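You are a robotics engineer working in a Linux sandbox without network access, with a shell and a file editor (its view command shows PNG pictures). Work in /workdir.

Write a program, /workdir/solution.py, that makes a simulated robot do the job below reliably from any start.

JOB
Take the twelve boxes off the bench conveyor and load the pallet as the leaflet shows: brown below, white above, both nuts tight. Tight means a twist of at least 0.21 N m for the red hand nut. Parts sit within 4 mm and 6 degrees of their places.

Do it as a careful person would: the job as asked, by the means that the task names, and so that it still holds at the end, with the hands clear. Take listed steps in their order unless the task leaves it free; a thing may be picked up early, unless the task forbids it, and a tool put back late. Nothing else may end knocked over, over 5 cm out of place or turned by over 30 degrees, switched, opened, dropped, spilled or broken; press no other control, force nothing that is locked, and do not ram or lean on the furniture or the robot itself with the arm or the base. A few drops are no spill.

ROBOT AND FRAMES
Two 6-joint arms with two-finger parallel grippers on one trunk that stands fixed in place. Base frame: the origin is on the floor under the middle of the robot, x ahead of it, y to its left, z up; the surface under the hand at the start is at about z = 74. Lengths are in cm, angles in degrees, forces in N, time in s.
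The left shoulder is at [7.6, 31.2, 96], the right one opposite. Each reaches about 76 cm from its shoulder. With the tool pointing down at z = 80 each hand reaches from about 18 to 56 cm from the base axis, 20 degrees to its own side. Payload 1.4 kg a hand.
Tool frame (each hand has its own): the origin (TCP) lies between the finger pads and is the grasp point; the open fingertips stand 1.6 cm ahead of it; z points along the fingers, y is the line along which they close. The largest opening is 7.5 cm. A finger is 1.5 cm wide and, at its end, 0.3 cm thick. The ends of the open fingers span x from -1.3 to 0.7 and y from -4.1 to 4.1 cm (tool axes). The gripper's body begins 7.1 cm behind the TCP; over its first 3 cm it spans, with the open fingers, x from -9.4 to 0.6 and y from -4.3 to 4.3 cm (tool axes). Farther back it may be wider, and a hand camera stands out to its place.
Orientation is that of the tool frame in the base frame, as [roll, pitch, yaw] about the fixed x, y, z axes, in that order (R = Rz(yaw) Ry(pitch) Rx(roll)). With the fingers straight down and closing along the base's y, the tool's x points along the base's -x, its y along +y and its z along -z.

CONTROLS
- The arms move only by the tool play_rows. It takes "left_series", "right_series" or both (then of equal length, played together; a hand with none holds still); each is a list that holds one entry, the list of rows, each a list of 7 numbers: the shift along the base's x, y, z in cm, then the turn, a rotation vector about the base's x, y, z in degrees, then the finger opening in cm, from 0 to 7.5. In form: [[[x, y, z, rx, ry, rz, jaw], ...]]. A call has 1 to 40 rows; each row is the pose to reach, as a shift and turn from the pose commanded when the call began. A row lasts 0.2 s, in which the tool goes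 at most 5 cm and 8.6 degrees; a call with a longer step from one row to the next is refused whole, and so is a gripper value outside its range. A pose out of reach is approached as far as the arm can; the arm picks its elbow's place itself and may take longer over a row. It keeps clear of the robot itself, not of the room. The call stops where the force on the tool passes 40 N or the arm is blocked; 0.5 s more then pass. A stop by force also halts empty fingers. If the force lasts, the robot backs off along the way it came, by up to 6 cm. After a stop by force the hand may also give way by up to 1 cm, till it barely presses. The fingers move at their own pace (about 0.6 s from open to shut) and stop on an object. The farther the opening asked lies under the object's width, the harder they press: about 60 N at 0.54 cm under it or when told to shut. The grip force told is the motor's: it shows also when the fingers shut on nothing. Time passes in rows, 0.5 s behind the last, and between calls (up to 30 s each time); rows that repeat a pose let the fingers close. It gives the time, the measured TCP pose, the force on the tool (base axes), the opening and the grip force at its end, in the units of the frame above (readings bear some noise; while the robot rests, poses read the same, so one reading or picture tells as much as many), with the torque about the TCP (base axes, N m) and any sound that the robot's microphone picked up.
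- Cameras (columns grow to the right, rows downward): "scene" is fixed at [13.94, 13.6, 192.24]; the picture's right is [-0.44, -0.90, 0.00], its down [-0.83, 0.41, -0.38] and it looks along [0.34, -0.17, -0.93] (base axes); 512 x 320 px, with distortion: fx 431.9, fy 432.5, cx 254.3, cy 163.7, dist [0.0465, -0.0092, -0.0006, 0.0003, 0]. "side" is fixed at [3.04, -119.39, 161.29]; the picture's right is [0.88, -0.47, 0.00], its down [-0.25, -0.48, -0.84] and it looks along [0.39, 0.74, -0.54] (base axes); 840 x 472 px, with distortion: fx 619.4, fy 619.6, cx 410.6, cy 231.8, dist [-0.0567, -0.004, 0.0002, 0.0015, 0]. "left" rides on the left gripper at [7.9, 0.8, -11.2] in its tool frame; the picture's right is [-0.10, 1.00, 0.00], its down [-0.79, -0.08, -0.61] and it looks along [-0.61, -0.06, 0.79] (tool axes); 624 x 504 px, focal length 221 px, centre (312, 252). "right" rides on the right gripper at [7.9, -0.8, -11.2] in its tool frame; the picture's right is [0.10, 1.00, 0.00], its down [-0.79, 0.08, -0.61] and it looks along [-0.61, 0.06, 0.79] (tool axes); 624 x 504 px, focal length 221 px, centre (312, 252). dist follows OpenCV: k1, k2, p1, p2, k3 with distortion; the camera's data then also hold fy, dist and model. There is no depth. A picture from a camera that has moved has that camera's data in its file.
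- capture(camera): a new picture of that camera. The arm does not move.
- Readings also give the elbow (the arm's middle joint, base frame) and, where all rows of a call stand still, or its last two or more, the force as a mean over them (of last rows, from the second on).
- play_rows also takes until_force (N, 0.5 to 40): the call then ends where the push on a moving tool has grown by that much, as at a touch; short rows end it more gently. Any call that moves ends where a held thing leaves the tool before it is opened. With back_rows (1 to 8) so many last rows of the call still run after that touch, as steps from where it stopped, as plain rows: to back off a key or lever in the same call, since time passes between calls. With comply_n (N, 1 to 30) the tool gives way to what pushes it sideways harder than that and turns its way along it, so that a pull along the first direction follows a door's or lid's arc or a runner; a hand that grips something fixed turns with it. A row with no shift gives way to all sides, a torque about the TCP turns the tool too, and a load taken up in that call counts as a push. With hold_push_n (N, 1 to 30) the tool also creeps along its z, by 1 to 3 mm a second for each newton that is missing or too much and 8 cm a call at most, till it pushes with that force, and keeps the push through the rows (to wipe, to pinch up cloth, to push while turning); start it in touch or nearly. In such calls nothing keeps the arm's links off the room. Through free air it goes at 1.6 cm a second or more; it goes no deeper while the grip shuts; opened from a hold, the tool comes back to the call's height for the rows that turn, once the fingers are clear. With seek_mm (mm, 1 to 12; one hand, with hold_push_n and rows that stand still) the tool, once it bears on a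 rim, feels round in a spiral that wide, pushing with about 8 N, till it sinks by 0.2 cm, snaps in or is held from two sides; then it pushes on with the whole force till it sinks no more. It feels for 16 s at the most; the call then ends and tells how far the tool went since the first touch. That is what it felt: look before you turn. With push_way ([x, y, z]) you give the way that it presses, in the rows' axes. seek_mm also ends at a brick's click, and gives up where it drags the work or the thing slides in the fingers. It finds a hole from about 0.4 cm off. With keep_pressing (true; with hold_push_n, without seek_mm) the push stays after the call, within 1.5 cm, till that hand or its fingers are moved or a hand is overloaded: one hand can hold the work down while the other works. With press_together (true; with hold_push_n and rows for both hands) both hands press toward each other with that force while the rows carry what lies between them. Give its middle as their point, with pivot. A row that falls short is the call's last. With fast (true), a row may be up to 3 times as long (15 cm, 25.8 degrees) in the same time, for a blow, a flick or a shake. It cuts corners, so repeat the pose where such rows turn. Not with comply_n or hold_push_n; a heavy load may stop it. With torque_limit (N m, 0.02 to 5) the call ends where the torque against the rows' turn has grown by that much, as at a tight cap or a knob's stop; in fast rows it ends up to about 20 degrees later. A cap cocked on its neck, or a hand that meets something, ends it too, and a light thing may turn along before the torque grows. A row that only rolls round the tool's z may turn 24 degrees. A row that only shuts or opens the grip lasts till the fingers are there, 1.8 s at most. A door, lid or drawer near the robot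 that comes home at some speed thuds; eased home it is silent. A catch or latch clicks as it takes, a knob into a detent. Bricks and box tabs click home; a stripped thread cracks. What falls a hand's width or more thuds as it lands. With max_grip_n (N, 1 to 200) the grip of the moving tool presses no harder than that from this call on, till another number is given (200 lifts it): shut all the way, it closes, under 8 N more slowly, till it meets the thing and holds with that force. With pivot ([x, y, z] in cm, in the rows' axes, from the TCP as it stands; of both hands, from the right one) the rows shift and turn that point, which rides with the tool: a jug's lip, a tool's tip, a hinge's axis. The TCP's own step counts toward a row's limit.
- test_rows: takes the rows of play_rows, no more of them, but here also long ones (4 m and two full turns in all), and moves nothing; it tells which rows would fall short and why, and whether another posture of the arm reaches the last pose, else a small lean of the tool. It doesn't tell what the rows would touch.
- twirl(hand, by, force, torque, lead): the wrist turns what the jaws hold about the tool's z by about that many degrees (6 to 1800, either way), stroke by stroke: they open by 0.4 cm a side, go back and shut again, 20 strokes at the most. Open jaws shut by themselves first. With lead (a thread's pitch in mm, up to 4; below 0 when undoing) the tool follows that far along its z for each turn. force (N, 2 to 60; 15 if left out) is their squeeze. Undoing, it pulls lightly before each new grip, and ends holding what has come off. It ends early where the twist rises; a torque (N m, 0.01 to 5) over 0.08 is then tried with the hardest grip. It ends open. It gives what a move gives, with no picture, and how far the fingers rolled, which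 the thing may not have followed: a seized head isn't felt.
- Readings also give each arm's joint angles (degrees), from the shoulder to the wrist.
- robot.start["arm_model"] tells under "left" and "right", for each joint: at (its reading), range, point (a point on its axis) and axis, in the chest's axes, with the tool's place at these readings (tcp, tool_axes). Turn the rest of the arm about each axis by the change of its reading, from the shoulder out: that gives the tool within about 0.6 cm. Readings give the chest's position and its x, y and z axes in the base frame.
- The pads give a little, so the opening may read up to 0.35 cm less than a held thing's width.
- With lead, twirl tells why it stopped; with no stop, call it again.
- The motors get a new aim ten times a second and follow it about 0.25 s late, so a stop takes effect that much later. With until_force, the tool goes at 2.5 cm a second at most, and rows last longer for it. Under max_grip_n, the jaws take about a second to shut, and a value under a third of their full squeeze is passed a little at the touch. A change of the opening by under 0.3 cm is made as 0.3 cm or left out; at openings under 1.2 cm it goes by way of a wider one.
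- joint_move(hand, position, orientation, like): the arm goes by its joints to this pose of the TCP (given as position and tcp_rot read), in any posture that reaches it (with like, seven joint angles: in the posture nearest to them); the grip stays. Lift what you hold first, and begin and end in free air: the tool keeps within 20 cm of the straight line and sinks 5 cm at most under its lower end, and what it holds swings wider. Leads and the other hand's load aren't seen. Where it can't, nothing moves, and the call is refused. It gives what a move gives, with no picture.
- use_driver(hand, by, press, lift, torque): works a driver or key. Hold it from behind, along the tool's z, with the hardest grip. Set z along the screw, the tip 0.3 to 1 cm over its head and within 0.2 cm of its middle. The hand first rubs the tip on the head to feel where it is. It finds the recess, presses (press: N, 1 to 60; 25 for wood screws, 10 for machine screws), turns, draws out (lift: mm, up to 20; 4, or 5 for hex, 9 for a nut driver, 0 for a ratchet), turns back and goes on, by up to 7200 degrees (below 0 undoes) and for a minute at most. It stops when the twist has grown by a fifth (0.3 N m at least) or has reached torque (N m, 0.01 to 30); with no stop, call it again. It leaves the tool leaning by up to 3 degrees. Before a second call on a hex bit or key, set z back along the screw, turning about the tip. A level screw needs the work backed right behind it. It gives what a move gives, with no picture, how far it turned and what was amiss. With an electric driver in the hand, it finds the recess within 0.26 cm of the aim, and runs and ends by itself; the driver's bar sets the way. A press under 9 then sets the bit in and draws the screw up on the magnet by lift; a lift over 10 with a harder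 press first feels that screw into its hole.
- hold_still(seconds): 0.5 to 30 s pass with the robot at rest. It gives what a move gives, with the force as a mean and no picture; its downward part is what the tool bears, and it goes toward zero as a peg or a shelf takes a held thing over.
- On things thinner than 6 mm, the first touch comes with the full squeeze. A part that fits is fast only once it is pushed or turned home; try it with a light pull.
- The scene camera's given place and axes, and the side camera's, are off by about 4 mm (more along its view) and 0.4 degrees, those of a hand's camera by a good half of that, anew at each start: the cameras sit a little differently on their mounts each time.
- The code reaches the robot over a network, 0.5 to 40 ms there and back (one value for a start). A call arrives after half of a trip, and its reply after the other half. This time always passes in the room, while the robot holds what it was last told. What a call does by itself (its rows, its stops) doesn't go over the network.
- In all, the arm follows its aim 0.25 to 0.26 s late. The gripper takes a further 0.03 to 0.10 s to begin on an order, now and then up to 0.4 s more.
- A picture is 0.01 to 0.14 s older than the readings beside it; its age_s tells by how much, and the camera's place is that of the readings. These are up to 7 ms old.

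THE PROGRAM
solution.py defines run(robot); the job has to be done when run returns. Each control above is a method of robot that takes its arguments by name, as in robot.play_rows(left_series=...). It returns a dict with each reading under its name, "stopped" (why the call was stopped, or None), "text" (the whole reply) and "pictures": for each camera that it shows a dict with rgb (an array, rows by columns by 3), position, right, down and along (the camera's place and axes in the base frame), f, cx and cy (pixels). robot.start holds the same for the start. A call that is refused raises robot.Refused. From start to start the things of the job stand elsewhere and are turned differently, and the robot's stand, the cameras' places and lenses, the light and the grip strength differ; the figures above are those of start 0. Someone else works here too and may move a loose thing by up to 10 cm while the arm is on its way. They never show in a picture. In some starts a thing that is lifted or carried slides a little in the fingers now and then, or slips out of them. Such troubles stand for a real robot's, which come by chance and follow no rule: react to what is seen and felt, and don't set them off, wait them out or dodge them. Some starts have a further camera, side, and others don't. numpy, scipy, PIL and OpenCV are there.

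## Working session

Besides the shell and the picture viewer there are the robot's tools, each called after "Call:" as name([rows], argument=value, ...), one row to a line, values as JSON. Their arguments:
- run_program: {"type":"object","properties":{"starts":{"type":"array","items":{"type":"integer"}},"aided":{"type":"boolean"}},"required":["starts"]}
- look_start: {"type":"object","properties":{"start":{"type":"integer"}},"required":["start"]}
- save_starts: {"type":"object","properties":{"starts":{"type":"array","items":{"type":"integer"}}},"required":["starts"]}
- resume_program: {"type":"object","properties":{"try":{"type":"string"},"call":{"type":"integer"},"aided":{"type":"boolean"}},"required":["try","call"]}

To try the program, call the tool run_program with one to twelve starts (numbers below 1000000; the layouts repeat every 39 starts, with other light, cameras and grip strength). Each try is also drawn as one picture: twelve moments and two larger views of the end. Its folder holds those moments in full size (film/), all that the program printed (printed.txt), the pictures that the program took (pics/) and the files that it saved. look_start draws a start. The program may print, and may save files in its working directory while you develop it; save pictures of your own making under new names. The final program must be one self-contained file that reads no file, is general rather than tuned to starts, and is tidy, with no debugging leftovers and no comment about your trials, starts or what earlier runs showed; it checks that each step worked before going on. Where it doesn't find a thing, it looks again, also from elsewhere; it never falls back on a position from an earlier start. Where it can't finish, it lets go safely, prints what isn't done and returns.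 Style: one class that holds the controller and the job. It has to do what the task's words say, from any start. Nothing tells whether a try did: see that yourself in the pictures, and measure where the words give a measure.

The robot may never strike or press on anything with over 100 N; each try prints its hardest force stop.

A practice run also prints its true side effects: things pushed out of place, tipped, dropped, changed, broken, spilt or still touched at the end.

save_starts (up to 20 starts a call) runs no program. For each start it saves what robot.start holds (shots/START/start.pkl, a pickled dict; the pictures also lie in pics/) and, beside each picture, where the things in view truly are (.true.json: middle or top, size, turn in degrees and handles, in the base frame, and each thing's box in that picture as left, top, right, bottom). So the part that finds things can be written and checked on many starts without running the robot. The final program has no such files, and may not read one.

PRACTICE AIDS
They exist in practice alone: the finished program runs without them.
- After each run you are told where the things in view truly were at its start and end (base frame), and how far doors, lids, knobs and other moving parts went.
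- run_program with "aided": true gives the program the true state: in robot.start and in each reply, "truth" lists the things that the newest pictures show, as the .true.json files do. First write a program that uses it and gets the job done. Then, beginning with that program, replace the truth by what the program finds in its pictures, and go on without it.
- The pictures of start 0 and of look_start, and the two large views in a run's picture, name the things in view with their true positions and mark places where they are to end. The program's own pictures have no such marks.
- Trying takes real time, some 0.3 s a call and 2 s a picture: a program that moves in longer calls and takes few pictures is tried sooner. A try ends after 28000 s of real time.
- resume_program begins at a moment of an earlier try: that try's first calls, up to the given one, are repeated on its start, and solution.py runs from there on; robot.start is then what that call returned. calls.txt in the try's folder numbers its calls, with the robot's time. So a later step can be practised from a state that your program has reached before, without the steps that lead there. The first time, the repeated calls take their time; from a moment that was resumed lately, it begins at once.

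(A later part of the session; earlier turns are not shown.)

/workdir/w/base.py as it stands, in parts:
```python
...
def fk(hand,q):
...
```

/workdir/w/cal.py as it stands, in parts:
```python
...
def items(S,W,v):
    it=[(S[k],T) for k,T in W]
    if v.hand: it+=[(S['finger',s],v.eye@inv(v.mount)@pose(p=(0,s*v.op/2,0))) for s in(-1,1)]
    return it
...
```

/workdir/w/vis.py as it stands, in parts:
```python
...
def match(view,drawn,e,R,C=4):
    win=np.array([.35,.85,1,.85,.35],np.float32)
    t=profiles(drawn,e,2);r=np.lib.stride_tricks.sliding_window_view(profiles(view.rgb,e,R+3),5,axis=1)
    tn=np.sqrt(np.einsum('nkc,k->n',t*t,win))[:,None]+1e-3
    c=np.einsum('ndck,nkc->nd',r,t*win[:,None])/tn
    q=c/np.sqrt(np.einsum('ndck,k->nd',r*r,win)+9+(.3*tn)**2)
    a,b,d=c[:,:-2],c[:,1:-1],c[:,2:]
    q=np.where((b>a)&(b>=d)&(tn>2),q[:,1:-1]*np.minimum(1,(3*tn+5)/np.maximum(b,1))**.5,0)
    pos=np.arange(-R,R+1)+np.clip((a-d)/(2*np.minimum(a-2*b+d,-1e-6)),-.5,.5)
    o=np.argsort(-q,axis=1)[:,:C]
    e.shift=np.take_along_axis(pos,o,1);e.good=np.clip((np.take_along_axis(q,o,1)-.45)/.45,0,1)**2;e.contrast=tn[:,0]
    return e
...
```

View /workdir/w/a.png

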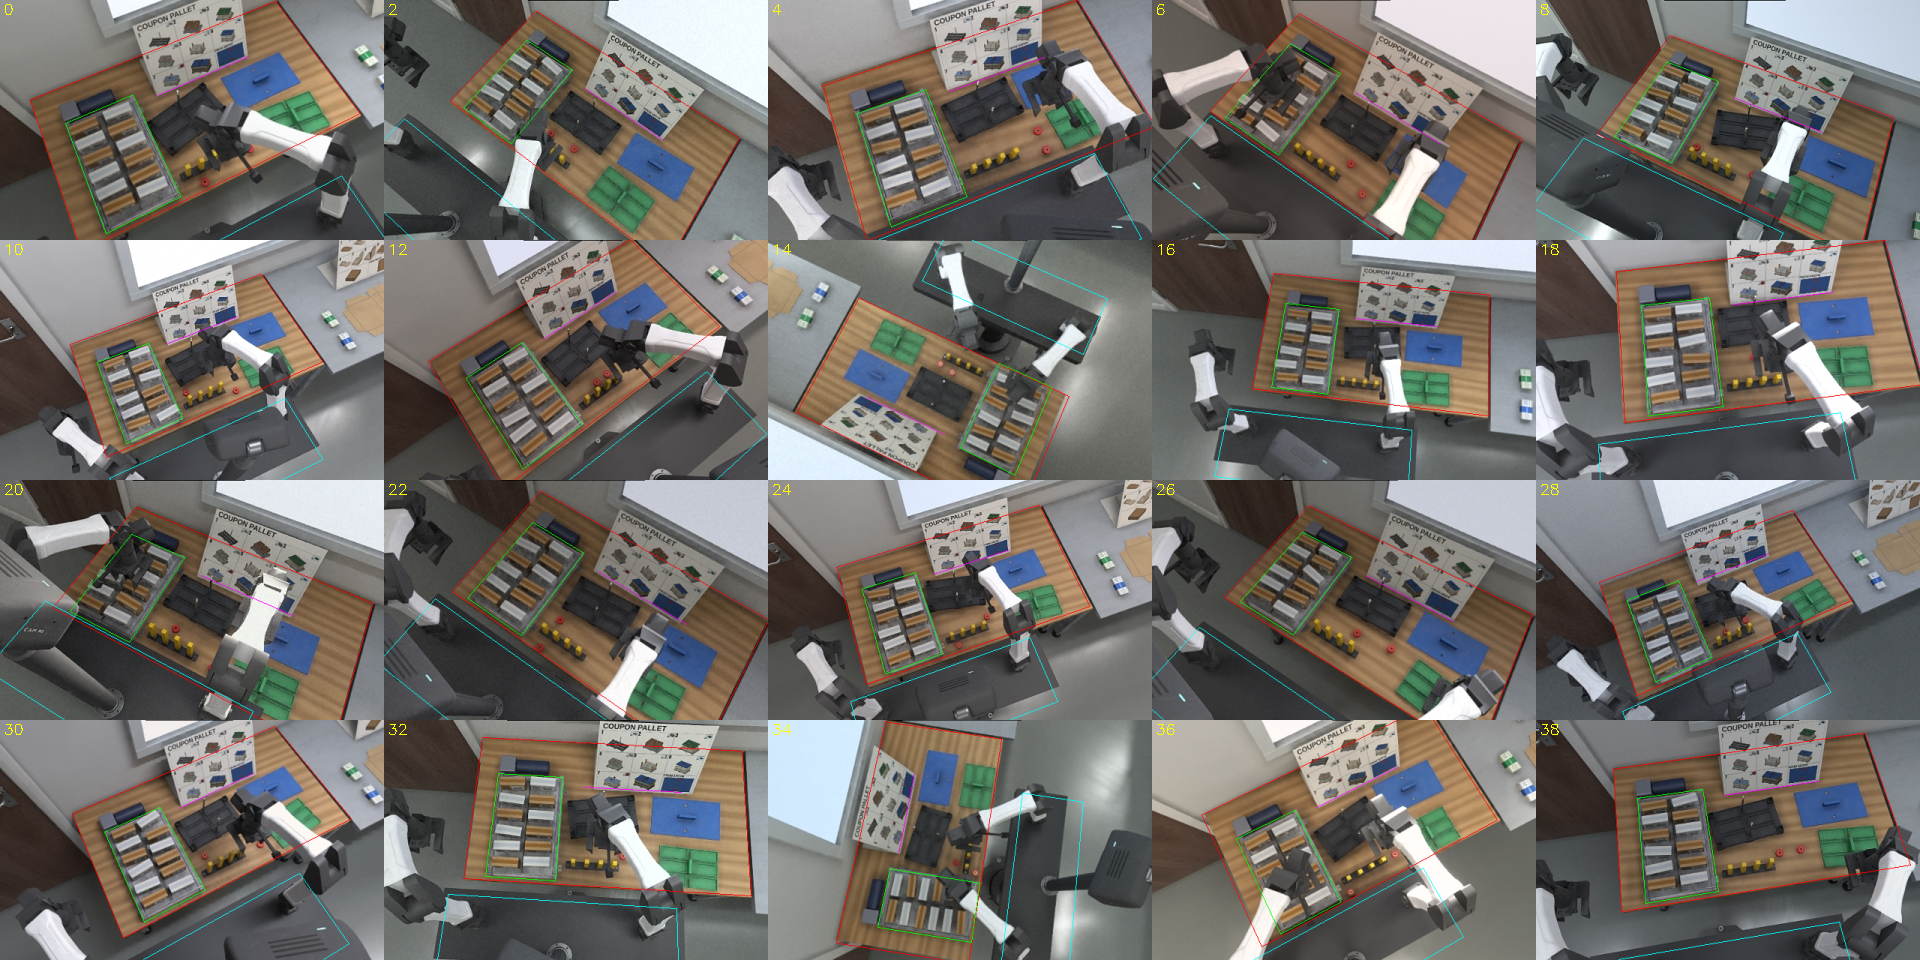

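```bash
mkdir -p /workdir/src && cd /workdir/src && cat > p1_geometry.py <<'E'
"""Load the coupon pallet: brown boxes, layer plate, white boxes, corner posts, lid and hand nuts.

The program keeps a 3-D model of the bench. Every picture is compared with a drawing of that model,
and a Kalman filter corrects the poses of the parts together with the errors of arms and cameras.
Grips and paths are planned in the model; each step is checked by sight and by where the hand rests.

Lengths are in cm, angles in degrees. A pose is a 4 x 4 matrix; most helpers take stacks of them.
"""
from types import SimpleNamespace as Record

import cv2
import numpy as np
from numpy.linalg import norm, solve
from scipy.spatial.transform import Rotation

# ------------------------------------------------------------------------------------------ poses


def vector(x, y, z):
    return np.stack(np.broadcast_arrays(x, y, z), -1).astype(float)


def pose(R=np.eye(3), p=(0, 0, 0)):
    T = np.zeros(np.broadcast_shapes(np.shape(R)[:-2], np.shape(p)[:-1]) + (4, 4))
    T[..., :3, :3], T[..., :3, 3], T[..., 3, 3] = R, p, 1
    return T


def shift(x=0, y=0, z=0):
    return pose(p=vector(x, y, z))


def spin(x=0, y=0, z=0):
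    v = vector(x, y, z)
    return pose(Rotation.from_rotvec(v.reshape(-1, 3), degrees=True).as_matrix().reshape(*v.shape, 3))


def inverse(T):
    R = np.swapaxes(T[..., :3, :3], -1, -2)
    return pose(R, -(R @ T[..., :3, 3:])[..., 0])


def carry(T, points):
    """Points given in the frame T, in the frame that T is given in."""
    return points @ np.swapaxes(T[..., :3, :3], -1, -2) + T[..., None, :3, 3]


def difference(A, B):
    """Shift and rotation vector that lead from pose A to pose B, in the outer axes."""
    R = B[..., :3, :3] @ np.swapaxes(A[..., :3, :3], -1, -2)
    turn = Rotation.from_matrix(R.reshape(-1, 3, 3)).as_rotvec(degrees=True).reshape(R.shape[:-1])
    return np.concatenate([B[..., :3, 3] - A[..., :3, 3], turn], -1)


def moved(T, step):
    """The pose T after a shift and turn such as difference gives."""
    turn = spin(step[..., 3], step[..., 4], step[..., 5])
    return pose((turn @ T)[..., :3, :3], T[..., :3, 3] + step[..., :3])


def twist_basis(T):
    """Matrix from a small motion of the frame T, in its own axes, to that motion about the origin."""
    R = T[:3, :3]
    return np.block([[R, np.radians(np.cross(T[:3, 3], R.T).T)], [0 * R, R]])


def heading(v):
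    return np.degrees(np.arctan2(v[..., 1], v[..., 0]))


def levelled(T):
    """The pose T, turned so that its most upright axis is plumb."""
    k = np.abs(T[2, :3]).argmax()
    axis = np.cross(T[:3, k] * np.sign(T[2, k]), (0, 0, 1))
    return moved(T, np.r_[0, 0, 0, np.degrees(axis) / np.sinc(np.arcsin(norm(axis)) / np.pi)])


# ------------------------------------------------------------------------------------------- arms

SIDE = {"left": 1, "right": -1}
SHOULDER = {hand: np.array([6, 30 * side, 96.0]) for hand, side in SIDE.items()}
SHOULDER_OUT, UPPER_ARM, FOREARM, WRIST_LINK, FOREARM_BEND = 2.0, 26.4, 25.224, 7.4, np.radians(13.761)
WRIST_TO_TCP = np.array([4.4, 0, 16.63])
# Joints: swing, shoulder, elbow, wrist pitch, wrist yaw, roll.
JOINT_MIN = np.array([-120, -60, 26, -86, -84, -115.0])
JOINT_MAX = np.array([120, 115, 165, 86, 84, 115.0])
FRICTION_LAG = np.array([0.18, 0.38, 0.08, 0.22, 0.2, 0.23])
FULL_OPENING = 7.5
DOWN = pose(np.diag([-1.0, 1, -1]))


def arm_links(hand, joints):
    """The tool's pose, and the middles of the wrist motors and of stretches of the two long links."""
    swing, shoulder, elbow, pitch, yaw, roll = np.moveaxis(np.radians(joints), -1, 0)[..., None]
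    out = np.concatenate([np.cos(swing), np.sin(swing), 0 * swing], -1)
    across = np.cross((0, 0, 1), out)
    upper, fore, link = (np.sin(a) * out + np.cos(a) * (0, 0, 1) for a in
                         (shoulder, shoulder + elbow - FOREARM_BEND, shoulder + elbow + pitch))
    at_elbow = SHOULDER[hand] + SHOULDER_OUT * out + UPPER_ARM * upper
    at_wrist = at_elbow + FOREARM * fore + WRIST_LINK * link
    z, top = np.cos(yaw) * link + np.sin(yaw) * across, np.cross(link, across)
    x = np.sin(roll) * np.cross(top, z) - np.cos(roll) * top
    R = np.stack([x, np.cross(z, x), z], -1)
    middles = [at_wrist + 5.4 * top] + [at_elbow + k * FOREARM * fore for k in (1, 0.8, 0.6, 0.4, 0.2)]
    middles += [at_elbow - k * UPPER_ARM * upper for k in (0, 0.25, 0.5)]
    return pose(R, at_wrist + R @ WRIST_TO_TCP), np.stack(middles, -2)


def forward(hand, joints):
    return arm_links(hand, joints)[0]


def backward(hand, T):
    """Joint angles for the tool pose T; NaN where it is out of reach."""
    wrist = T[..., :3, 3] - T[..., :3, :3] @ WRIST_TO_TCP - SHOULDER[hand]
    swing = np.arctan2(wrist[..., 1], wrist[..., 0])
    cos, sin = np.cos(swing)[..., None], np.sin(swing)[..., None]
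    out, up = cos * T[..., 0, :3] + sin * T[..., 1, :3], T[..., 2, :3]
    across = cos * T[..., 1, :3] - sin * T[..., 0, :3]
    rise = np.arctan2(up[..., 2], out[..., 2])
    top = np.cos(rise)[..., None] * up - np.sin(rise)[..., None] * out
    reach = norm(wrist[..., :2], axis=-1) - SHOULDER_OUT - WRIST_LINK * np.cos(rise)
    height = wrist[..., 2] - WRIST_LINK * np.sin(rise)
    straight = (reach ** 2 + height ** 2 - UPPER_ARM ** 2 - FOREARM ** 2) / (2 * UPPER_ARM * FOREARM)
    bend = np.arccos(np.where(np.abs(straight) < 1, straight, np.nan))
    shoulder = np.arctan2(reach, height) - np.arctan2(FOREARM * np.sin(bend), UPPER_ARM + FOREARM * straight)
    elbow = bend + FOREARM_BEND
    yaw, roll = np.arcsin(across[..., 2].clip(-1, 1)), np.arctan2(top[..., 1], -top[..., 0])
    return np.degrees(np.stack([swing, shoulder, elbow, np.pi / 2 - shoulder - elbow - rise, yaw, roll], -1))


def jacobian(hand, joints):
    """Shift and turn of the tool, in base axes, per degree of each joint."""
    return difference(forward(hand, joints), forward(hand, joints + 0.01 * np.eye(6))).T / 0.01


def gravity_load(hand, joints):
    """How hard the gripper's weight bears on each joint, as a lever in units of 30 cm."""
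    nudged = np.asarray(joints)[..., None, :] + np.vstack([np.zeros(6), np.eye(6)])
    height = forward(hand, nudged)[..., 2, :] @ (-4.4, 0, -13, 1)
    return np.degrees(height[..., 1:] - height[..., :1]) / 30


def strain(joints):
    """Cost of a posture: it grows toward the ends of the joints' ranges and is infinite beyond."""
    room = np.minimum(joints - JOINT_MIN, JOINT_MAX - joints)
    return np.where(room > 0, 4 / (1 + room.clip(0) / 5) ** 2, np.inf).sum(-1)


# Sections of a finger in the tool frame: z, back edge x, thickness. Its front edge is at x = 0.78.
FINGER = ((1.62, -0.5, 0.26), (0.8, -1.1, 0.4), (0, -1.7, 0.5), (-1, -2.7, 0.62), (-2, -3.7, 0.85),
          (-3, -4.9, 1.15), (-4.2, -7, 1.7), (-5.7, -9.4, 2.3))
# Spheres (x, y, z, radius) that fill the gripper's body, its motor, and the camera on its stick.
GRIPPER_BODY = np.array(
    [(x, y, -7.4, 1.3) for x in np.linspace(-8, -0.6, 5) for y in (-3.1, -1, 1, 3.1)]
    + [(-4.4, 0, z, 3) for z in (-10, -12.5, -15, -17.3)] + [(-8.2, 0, -9.5, 1.7), (8.5, 0, -12, 1.5)]
    + [(x, 0, -12, 0.45) for x in range(-1, 7)])


def gripper_spheres(hand, opening):
    """Spheres in the tool frame that fill the gripper; those far from the tips get a safety margin."""
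    fingers = [(x, side * (opening + t) / 2, min(z, 1.5), t / 2) for z, back, t in FINGER for side in (-1, 1)
               for x in np.linspace(back + t / 2, 0.78 - t / 2, int(1.9 + (0.78 - back - t) / max(t, 0.8)))]
    spheres = np.vstack([fingers, GRIPPER_BODY])
    spheres[:, 1] += 0.1 * SIDE[hand] * spheres[:, 0] * (spheres[:, 2] == -12)
    spheres[:, 3] += (-0.05 * spheres[:, 2]).clip(0, 0.4)
    return spheres


E
cat > p2_parts.py <<'E'
# ------------------------------------------------------------------------------------------ parts
# A part's frame lies in the middle of its foot, with x along its length and z up.

BENCH_TOP = 74.0
BOX, POST, NUT = (10, 3.6, 5.4), (1.6, 1.6, 11.3), (3.12, 3.12, 1.6)
SIZE = {"brown": BOX, "white": BOX, "post": POST, "nut": NUT,
        "pallet": (28.4, 16.4, 2.05), "plate": (23.5, 16.05, 0.32), "lid": (28.45, 16.45, 0.33)}
HANDLE = {"plate": (1.1, 5.5, 3.4), "lid": (7.05, 1.2, 2.6)}
DECK, POCKET_DEPTH, SOCKET_DEPTH, ROD_TOP, BELT = 2.05, 0.57, 1.6, 15.55, 5.0
PLATE_LEVEL, LID_LEVEL = DECK + BOX[2], DECK + POST[2]
POCKETS = [(u, v) for v in (5.61, 0, -5.61) for u in (-6.17, 6.17)]
SOCKETS = [(u, v) for v in (6.61, -6.61) for u in (-12.94, 12.94)]
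RODS = [(0, 5.61), (0, -5.61)]
RACK_SLOTS = [(0, v) for v in (7.8, 2.6, -2.6, -7.8)]
# What belongs to the bench, as seen from the post rack that is bolted to it.
FURNITURE = {"bench": (23.6, -6), "conveyor": (14.6, 27.55), "leaflet": (34.6, -16.1)}
BENCH_SIZE, BELT_SIZE = (63, 115), (40, 24.3)

PAINTS = {
    "void": (110, 110, 105), "bench": (160, 118, 76), "pallet": (52, 52, 55), "plate": (55, 135, 80),
    "lid": (52, 90, 160), "post": (205, 165, 25), "nut": (200, 35, 45), "brass": (190, 150, 70),
    "bore": (25, 18, 12), "brown": (180, 132, 82), "brown tape": (165, 108, 42), "white": (200, 200, 195),
    "white tape": (183, 187, 195), "steel": (95, 88, 82), "thread": (170, 168, 160), "belt": (135, 135, 137),
    "alloy": (140, 142, 148), "motor": (35, 42, 70), "card": (170, 168, 160), "hole": (110, 80, 55)}


def rectangle(x, y, a, b, z):
    return vector(x + a / 2 * np.array([-1, 1, 1, -1]), y + b / 2 * np.array([-1, -1, 1, 1]), z)


def circle(x, y, radius, z, corners=12):
    angles = np.arange(corners) * 2 * np.pi / corners
    radius *= 2 / (1 + np.cos(np.pi / corners))
    return vector(x + radius * np.cos(angles), y + radius * np.sin(angles), z)


def loft(lower, upper, paint):
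    """Faces (corners, paint) of the solid between two outlines: top, bottom, then the sides."""
    sides = [np.array([lower[i - 1], lower[i], upper[i], upper[i - 1]]) for i in range(len(lower))]
    return [(corners, paint) for corners in [upper, lower[::-1]] + sides]


def block(x, y, a, b, low, high, paint):
    return loft(rectangle(x, y, a, b, low), rectangle(x, y, a, b, high), paint)


def cylinder(x, y, radius, low, high, paint, corners=8):
    return loft(circle(x, y, radius, low, corners), circle(x, y, radius, high, corners), paint)


def fence(x, y, a, b, low, high, wall, chamfer, paint):
    """Faces of a wall round an a x b opening, chamfered on the inside."""
    outlines = [rectangle(x, y, a + 2 * out, b + 2 * out, z) for out, z in
                ((wall, low), (wall, high), (chamfer, high), (0, high - chamfer), (0, low))]
    return [face for lower, upper in zip(outlines, outlines[1:]) for face in loft(lower, upper, paint)[2:]]


def mesh(faces):
    """Faces packed for drawing. Those of one paint in one plane form a surface."""
    normals = np.array([np.cross(corners, np.roll(corners, -1, 0)).sum(0) for corners, _ in faces])
    normals /= norm(normals, axis=1, keepdims=True)
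    offsets = np.array([corners[0] @ n for (corners, _), n in zip(faces, normals)])
    surfaces = {}
    surface = [surfaces.setdefault((paint, *n.round(2), d.round(2)), len(surfaces))
               for (_, paint), n, d in zip(faces, normals, offsets)]
    return Record(points=np.vstack([corners for corners, _ in faces]), normals=normals, offsets=offsets,
                  first=np.cumsum([0] + [len(corners) for corners, _ in faces]), surface=surface,
                  colours=[PAINTS[s[0]] for s in surfaces], facing=np.array([s[1:4] for s in surfaces]))


def body(kind):
    """The main solid of a part, by which it is searched for."""
    if kind == "rack":
        return [face for slot in RACK_SLOTS for face in block(*slot, *POST[:2], 0.5, 0.5 + POST[2], "post")]
    if kind == "nut":
        return cylinder(0, 0, NUT[0] / 2, 0, NUT[2], kind, 16)
    return block(0, 0, *SIZE[kind][:2], 1.5 if kind == "pallet" else 0, SIZE[kind][2], kind)


def build_meshes():
    faces = {kind: body(kind) for kind in SIZE}
    for kind in ("brown", "white"):
        tape = block(0, 0, BOX[0] + 0.02, 1.4, BOX[2] - 2.05, BOX[2] + 0.01, kind + " tape")
        faces[kind] += [tape[0], tape[2], tape[4]]
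    for kind in ("pallet", "plate"):
        for pocket in POCKETS:
            faces[kind] += fence(*pocket, 10.33, 3.92, SIZE[kind][2], SIZE[kind][2] + POCKET_DEPTH, 0.38, 0.21, kind)
    for kind, (a, b, top) in HANDLE.items():
        faces[kind] += block(0, 0, a, b, SIZE[kind][2], top, kind)
        faces[kind] += [(circle(*rod, 0.55, SIZE[kind][2] + 0.01), "hole") for rod in RODS]
    for u in (-12.8, 0, 12.8):
        faces["pallet"] += block(u, 0, 2.8, 16.3, 0, 1.5, "pallet")
    for socket in SOCKETS:
        faces["pallet"] += fence(*socket, 1.72, 1.72, DECK, DECK + SOCKET_DEPTH, 0.28, 0.11, "pallet")
    for rod in RODS:
        faces["pallet"] += cylinder(*rod, 0.38, DECK, ROD_TOP - 2.05, "steel")
        faces["pallet"] += cylinder(*rod, 0.38, ROD_TOP - 2.05, ROD_TOP, "thread")
    faces["nut"] += [(circle(0, 0, 0.6, NUT[2] + 0.01), "brass"), (circle(0, 0, 0.46, NUT[2] + 0.02), "bore")]
    faces["rack"] = block(0, 0, 3.2, 21.6, 0, 0.4, "pallet")
    for slot in RACK_SLOTS:
        faces["rack"] += fence(*slot, 1.7, 1.7, 0.4, 2.12, 0.45, 0.11, "pallet")
    faces["conveyor"] = block(0, 0, 42.4, BELT_SIZE[1], 1, BELT, "belt")
    for solid, paint in zip(SOLIDS["conveyor"][1:], ("alloy", "alloy", "alloy", "steel", "alloy", "motor")):
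        faces["conveyor"] += block(*solid, paint)
    faces["bench"] = [(rectangle(0, 0, *BENCH_SIZE, 0), "bench")]
    faces["leaflet"] = [(np.array([(0, 21, 0), (0, -21, 0), (14.8, -21, 26.3), (14.8, 21, 26.3)]), "card")]
    return {kind: mesh(kind_faces) for kind, kind_faces in faces.items()}


# Blocks (x, y, length, width, bottom, top) that the arms keep clear of.
SOLIDS = {kind: [(0, 0, a, b, 0, c)] for kind, (a, b, c) in SIZE.items()}
SOLIDS["pallet"] += [(0, 0, 23.4, 15.9, 0, DECK + POCKET_DEPTH)] + [(*rod, 0.7, 0.7, 0, ROD_TOP) for rod in RODS]
SOLIDS["pallet"] += [(*socket, 2.28, 2.28, 0, DECK + SOCKET_DEPTH) for socket in SOCKETS]
SOLIDS["plate"] = [(0, 0, *SIZE["plate"][:2], 0, 0.9), (0, 0, *HANDLE["plate"][:2], 0, HANDLE["plate"][2])]
SOLIDS["lid"] += [(0, 0, *HANDLE["lid"][:2], 0, HANDLE["lid"][2])]
SOLIDS["rack"] = [(0, 0, 3.2, 21.6, 0, 0.4), (0, 0, 2.6, 18.2, 0, 2.12)]
SOLIDS["conveyor"] = [(0, 0, 43.4, 27.2, 0, BELT), (0, 12.88, 43.4, 1.44, 0.5, 5.2), (0, -12.88, 43.4, 1.44, 0.5, 5.2),
                      (-20, 0, 0.3, 27.2, BELT, 7.4), (0, 0, 40, 0.3, BELT, 6.44),
                      (25.2, 10.6, 6.6, 6.4, 0, 7), (25, 0, 5, 15, 1, 6)]
SOLIDS["bench"] = [(0, 0, BENCH_SIZE[0], 3 * BENCH_SIZE[1], -20, 0)]
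SOLIDS["leaflet"] = [(10 + 1.12 * k, 0, 20, 42, 0, 2 * k + 2) for k in range(13)]
SOLIDS["trunk"] = [(0, 0, 27, 82, 75, 89.5), (0, 0, 24, 24, 0, 170)]
MESHES = build_meshes()


def clearance(points, radii, solids):
    """Smallest gap between spheres (along the last axis but one) and blocks; at most about 6 cm."""
    flat = np.ascontiguousarray(points.reshape(-1, 3).T, np.float32)
    middle, extent = (flat.max(1) + flat.min(1)) / 2, np.ptp(flat, axis=1) / 2
    gap = np.full(flat.shape[1], 10, np.float32)
    for R, p, half in solids:
        if (np.abs(R @ middle + p[:, 0]) - np.abs(R) @ extent - half[:, 0]).max() < 6:
            out = np.abs(R @ flat + p) - half
            gap = np.minimum(gap, np.sqrt((out.clip(0) ** 2).sum(0)) + np.minimum(out.max(0), 0))
    return (gap.reshape(points.shape[:-1]) - radii).min(-1)


def hull_points(kind, spacing=1.3):
    """A grid of points on the outside of a part's main block."""
    a, b, c = SIZE[kind]
    axes = [np.linspace(-0.5, 0.5, int(length / spacing + 1.7)) for length in (a, b, c)]
    grid = vector(*np.meshgrid(*axes)).reshape(-1, 3)
    return (grid[np.abs(grid).max(1) == 0.5] + (0, 0, 0.5)) * (a, b, c)


E
cat > p3_vision.py <<'E'
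# ----------------------------------------------------------------------------------------- vision

# Brightness and two colour differences: edges are compared in these.
OPPONENT = np.array([[0.58, 0.58, 0.58], [1.4, -1.4, 0], [0.8, 0.8, -1.6]], np.float32).T


def project(view, points):
    seen = carry(inverse(view.eye), points)
    return seen[..., :2] / seen[..., 2:].clip(0.5) * view.focal + view.centre


def sample(image, pixels):
    return cv2.remap(image, pixels.astype(np.float32), None, cv2.INTER_LINEAR, borderMode=cv2.BORDER_REPLICATE)


def in_front(corners):
    """The part of a polygon that lies more than 1 cm ahead of the camera."""
    kept = []
    for a, b in zip(corners, np.roll(corners, -1, 0)):
        if a[2] >= 1:
            kept.append(a)
        if (a[2] >= 1) != (b[2] >= 1):
            kept.append(a + (b - a) * (1 - a[2]) / (b[2] - a[2]))
    return np.array(kept)


def render(view, items):
    """Draw (mesh, pose) items at twice the picture's resolution, as surface numbers and inverse depths."""
    rows, columns = 2 * np.array(view.rgb.shape[:2])
    focal, centre = (2 * view.focal).astype(np.float32), (2 * view.centre + 0.5).astype(np.float32)
    ids, near = np.zeros((rows, columns), np.int16), np.zeros((rows, columns), np.float32)
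    colours, owner, upward, edges = [PAINTS["void"]], [-1], [1.0], [np.zeros((0, 7))]
    for number, (shape, T) in enumerate(items):
        T_seen, base = inverse(view.eye) @ T, len(colours)
        points, normals = carry(T_seen, shape.points), shape.normals @ T_seen[:3, :3].T
        offsets = shape.offsets + normals @ T_seen[:3, 3]
        colours += shape.colours
        owner += [number] * len(shape.colours)
        upward += list(shape.facing @ T[2, :3])
        ahead = np.maximum.reduceat(points[:, 2], shape.first[:-1]) > 1
        for face in np.flatnonzero((offsets < -1e-3) & ahead):
            corners = points[shape.first[face]:shape.first[face + 1]]
            if corners[:, 2].min() < 1:
                corners = in_front(corners)
            uv = corners[:, :2] / corners[:, 2:] * focal + centre
            left, top = np.maximum(np.ceil(uv.min(0)), 0).astype(int)
            right, bottom = np.minimum(np.ceil(uv.max(0)), (columns, rows)).astype(int)
            if left >= right or top >= bottom:
                continue
            following = np.arange(1, len(uv) + 1) % len(uv)
            run, drop = (uv[following] - uv).T
            x, y = np.arange(left, right, dtype=np.float32), np.arange(top, bottom, dtype=np.float32)[:, None]
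            crossing = (uv[:, 0] + (y - uv[:, 1]) * run / np.where(drop == 0, 1, drop)).astype(np.float32)
            a, b, c = (normals[face] / offsets[face]).astype(np.float32)
            nearness = (x - centre[0]) * a / focal[0] + ((y - centre[1]) * b / focal[1] + c)
            window = np.s_[top:bottom, left:right]
            shown = (x >= crossing[:, drop > 0].max(1)[:, None]) & (x < crossing[:, drop < 0].min(1)[:, None])
            shown &= nearness > near[window]
            np.copyto(near[window], nearness, where=shown)
            ids[window][shown] = base + shape.surface[face]
            edges.append(np.column_stack([corners, corners[following], [base + shape.surface[face]] * len(uv)]))
    shaded = np.array(colours) * (0.62 + 0.38 * np.clip(upward, 0, 1))[:, None]
    return Record(ids=ids, near=near, colours=shaded * view.light, owner=np.array(owner), edges=np.vstack(edges))


def edge_points(view, drawing, spacing=4):
    """Points along the visible edges of a drawing: pixel, outward normal, place in space and owner."""
    def at(layer, pixels):
        index = np.rint(2 * pixels + 0.5).astype(int).clip(0, np.array(layer.shape[::-1]) - 1)
        return layer[index[:, 1], index[:, 0]]

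    edges = drawing.edges
    start, end = (edges[:, k:k + 2] / edges[:, k + 2:k + 3] * view.focal + view.centre for k in (0, 3))
    length = norm(end - start, axis=1)
    count = np.where(length > 1, np.clip(length // spacing, 1, 600), 0).astype(int)
    i = np.repeat(np.arange(len(edges)), count)
    t = (np.arange(len(i)) - np.repeat(np.cumsum(count) - count, count) + 0.5) / count[i]
    uv = start[i] + (end - start)[i] * t[:, None]
    nearness = (1 - t) / edges[i, 2] + t / edges[i, 5]
    normal = (end - start)[i, ::-1] * (-1, 1) / length[i, None]
    inner, outer = edges[i, 6].astype(int), at(drawing.ids, uv + 0.5 * normal)
    k = np.flatnonzero((at(drawing.ids, uv - 0.5 * normal) == inner) & (outer != inner)
                       & (at(drawing.near, uv + 0.5 * normal) < 1.02 * nearness) & at(view.clear, uv / 2 - 0.25))
    cells = np.c_[uv[k] // (0.75 * spacing), np.minimum(inner, outer)[k], np.maximum(inner, outer)[k]]
    k = k[np.unique(cells, axis=0, return_index=True)[1]]
    seen = np.c_[(uv[k] - view.centre) / view.focal, np.ones(len(k))] / nearness[k, None]
    # Pixels that each point moves along its normal, per unit of a motion about the origin.
    pull = normal[k] * view.focal / seen[:, 2:]
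    pull = np.c_[pull, -(pull * seen[:, :2]).sum(1) / seen[:, 2]] @ view.eye[:3, :3].T
    slope = np.c_[pull, np.radians(np.cross(carry(view.eye, seen), pull))]
    return Record(uv=uv[k], normal=normal[k], span=np.minimum(length[i[k]], spacing), slope=slope,
                  owner=drawing.owner[inner[k]])


def paint(view, drawing):
    """The drawing as a picture. Each surface takes the colour seen there, if that is like its own."""
    kernel = np.ones((3, 3), np.uint8)
    pure = (cv2.erode(drawing.ids, kernel) == cv2.dilate(drawing.ids, kernel))[::2, ::2] & view.clear
    ids, pixels, count = drawing.ids[::2, ::2][pure], view.rgb[pure], len(drawing.colours)
    drawing.area = np.bincount(ids, minlength=count)
    total = np.stack([np.bincount(ids, channel, count) for channel in pixels.T], 1)
    seen = (total + 4 * drawing.colours) / (drawing.area[:, None] + 4)
    drawing.likeness = likeness(seen, drawing.colours)
    trust = np.where(drawing.owner < 0, 1, (2 * drawing.likeness).clip(0, 1))[:, None]
    colours = (trust * seen + (1 - trust) * drawing.colours).astype(np.float32)
    picture = cv2.resize(np.take(colours, drawing.ids, 0), None, fx=0.5, fy=0.5, interpolation=cv2.INTER_AREA)
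    return cv2.GaussianBlur(picture, (0, 0), 0.6)


def likeness(rgb, colour):
    """From 0 to 1: how well pixels pass for a colour, lit or shaded."""
    sums = [np.sum(c, axis=-1, keepdims=True) + 60 for c in (rgb, colour)]
    hue = (((rgb + 20) / sums[0] - (colour + 20) / sums[1]) ** 2).sum(-1)
    return np.exp(-hue / 0.085 ** 2 - (np.log(sums[0] / sums[1])[..., 0] / 0.55) ** 4)


def match_edges(view, drawn, edges, reach):
    """For each edge point, the four best shifts along its normal to a like edge in the picture."""
    def steps(image, half):
        line = edges.uv[:, None] + np.arange(-half - 0.5, half + 1)[:, None] * edges.normal[:, None]
        along = (edges.normal[:, ::-1] * (1, -1) * edges.span[:, None] / 3)[:, None]
        return np.diff(sum(sample(image, line + k * along) for k in (-1, 0, 1)) / 3, axis=1) @ OPPONENT

    taper = np.array([0.35, 0.85, 1, 0.85, 0.35], np.float32)
    wanted = steps(drawn, 2)
    found = np.lib.stride_tricks.sliding_window_view(steps(view.rgb, reach + 3), 5, axis=1)
    contrast = np.sqrt(np.einsum("nkc,k->n", wanted ** 2, taper))[:, None] + 1e-3
    response = np.einsum("ndck,nkc->nd", found, wanted * taper[:, None]) / contrast
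    quality = response / np.sqrt(np.einsum("ndck,k->nd", found ** 2, taper) + 9 + (0.3 * contrast) ** 2)
    before, peak, after = response[:, :-2], response[:, 1:-1], response[:, 2:]
    quality = quality[:, 1:-1] * np.minimum(1, (3 * contrast + 5) / peak.clip(1)) ** 0.5
    quality *= (peak > before) & (peak >= after) & (contrast > 3)
    fraction = ((before - after) / (2 * np.minimum(before - 2 * peak + after, -1e-6))).clip(-0.5, 0.5)
    best = np.argsort(-quality, axis=1)[:, :4]
    edges.shifts = np.take_along_axis(np.arange(-reach, reach + 1) + fraction, best, 1)
    edges.merit = ((np.take_along_axis(quality, best, 1) - 0.45) / 0.45).clip(0, 1) ** 2


def fit_motion(slope, shifts, merit, mean, covariance, reach, random):
    """The motion of one part that best explains its edge matches, given a prior.

    Returns the evidence as an information matrix and vector, and how well each edge point agrees.
    """
    def votes(motions, blur):
        return merit * np.exp(-0.5 * ((shifts - (motions @ slope.T)[..., None]) / blur).astype(np.float32) ** 2)

    root, motion = np.linalg.cholesky(covariance), mean
    if norm(slope @ root) > 0.8 * len(slope) ** 0.5 and reach > 3:
        # Random search, in steps that move the edges by a few pixels at most.
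        _, gain, axes = np.linalg.svd(slope @ root / len(slope) ** 0.5, full_matrices=False)
        trials = np.array([np.zeros(6), -solve(root, mean)])
        for stride, blur in ((reach / 2.5, 2), (reach / 6, 1.4), (reach / 12, 1)):
            strides = random.normal(size=(160, 6)) * np.minimum(stride / reach * 3, stride / (gain + 1e-9))
            trials = np.vstack([trials, trials[np.arange(160) % len(trials)] + strides @ axes])
            support = votes(mean + trials @ root.T, blur).max(2).sum(1)
            trials = trials[np.argsort((trials ** 2).sum(1) / 2 - support)[:8]]
        motion = mean + root @ trials[0]
    for blur in (1.5, 1.5, 1, 1, 0.7, 0.7):
        vote = votes(motion, blur)
        agreement = vote.sum(1) / (vote.sum(1) + 0.25)
        weighted = slope.T * agreement / 0.8 ** 2
        matrix, evidence = weighted @ slope, weighted @ ((vote * shifts).sum(1) / (vote.sum(1) + 1e-9))
        motion = mean + covariance @ solve(np.eye(6) + matrix @ covariance, evidence - matrix @ mean)
    return matrix, evidence, agreement


def gradients(image, blur=1.0):
    """Colour gradients along x and y, scaled so that all clear edges count alike."""
    smooth = cv2.GaussianBlur(image, (0, 0), blur) @ OPPONENT
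    slopes = np.dstack([cv2.Sobel(smooth, -1, 1, 0, scale=1 / 8), cv2.Sobel(smooth, -1, 0, 1, scale=1 / 8)])
    return slopes / np.sqrt((slopes ** 2).sum(2, keepdims=True) + 36)


def align_pictures(view, drawn, edges, reach):
    """Shift of each edge point under the roll and shift that best lay the drawing over the picture."""
    def halved(image):
        return cv2.resize(image.astype(np.float32), None, fx=0.5, fy=0.5, interpolation=cv2.INTER_AREA)

    mask = np.zeros(view.clear.shape, np.uint8)
    mask[tuple(np.rint(edges.uv).astype(int).T[::-1])] = 1
    layers = np.dstack([halved(drawn), halved(cv2.dilate(mask, np.ones((9, 9))))])
    pad = reach // 2
    seen = np.pad(gradients(halved(view.rgb)) * halved(view.clear)[..., None], ((pad, pad), (pad, pad), (0, 0)))
    results = []
    for roll in range(-8, 9, 2):
        turned = cv2.warpAffine(layers, cv2.getRotationMatrix2D(tuple(view.centre / 2), roll, 1),
                                layers.shape[1::-1], borderMode=cv2.BORDER_REPLICATE)
        wanted = gradients(turned[..., :3]) * turned[..., 3:]
        score = sum(cv2.matchTemplate(seen[..., k:k + 3].copy(), wanted[..., k:k + 3].copy(), cv2.TM_CCORR)
                    for k in (0, 3))
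        _, best, _, place = cv2.minMaxLoc(score)
        results.append((best, roll, place))
    _, roll, place = max(results)
    warp = cv2.getRotationMatrix2D(tuple(view.centre), roll, 1)
    target = edges.uv @ warp[:, :2].T + warp[:, 2] + 2 * (np.array(place) - pad)
    return ((target - edges.uv) * edges.normal).sum(1)


def resemblance(view, faces, poses, colour_map):
    """From 0 to 1 for each pose: how well a solid there fits the picture, by colour and by edges."""
    inside = np.vstack([c.mean(0) + k * (c - c.mean(0)) for c, _ in faces for k in (0.35, 0.8)])
    inside = inside[::max(1, len(inside) // 48) | 1]
    colour = sample(colour_map, project(view, carry(poses, inside))).mean(1)
    shape = mesh(faces)
    facing = carry(inverse(poses), view.eye[None, :3, 3])[:, 0] @ shape.normals.T > shape.offsets
    corners = project(view, carry(poses, shape.points)).astype(np.float32)
    following = np.concatenate([np.roll(np.arange(a, b), -1) for a, b in zip(shape.first, shape.first[1:])])
    run = corners[:, following] - corners
    length = norm(run, axis=2) + 1e-6
    strength = 0
    for t in (0.15, 0.5, 0.85):
        across = (sample(view.slopes[0], corners + t * run) * run[..., 1:]
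                  - sample(view.slopes[1], corners + t * run) * run[..., :1])
        strength += norm(across, axis=2) / length / 3
    weight = np.repeat(facing, np.diff(shape.first), 1) * length ** 0.5
    return colour * (strength * weight).sum(1) / (weight.sum(1) + 1e-6)


E
cat p1_geometry.py p2_parts.py p3_vision.py > /tmp/t.py; cat >> /tmp/t.py <<'E'
import sys,time;sys.path.insert(0,'/workdir/w');import base
q=np.random.uniform(JOINT_MIN/3+[0,20,60,0,0,0],JOINT_MAX/3+[0,0,60,0,0,0],(5,6));T=forward('left',q);print(abs(T[2]-base.fk('left',q[2])).max(),abs(backward('left',T)-q).max(),len(gripper_spheres('left',3)),[len(hull_points(k)) for k in SIZE],gravity_load('left',q[0]))
E
python /tmp/t.py
```

```text
5.551115123125783e-17 2.842170943040401e-14 106 [138, 138, 40, 32, 714, 266, 322] [ 0.         -1.6589519  -1.14171995 -0.33883939  0.00317359  0.        ]
```

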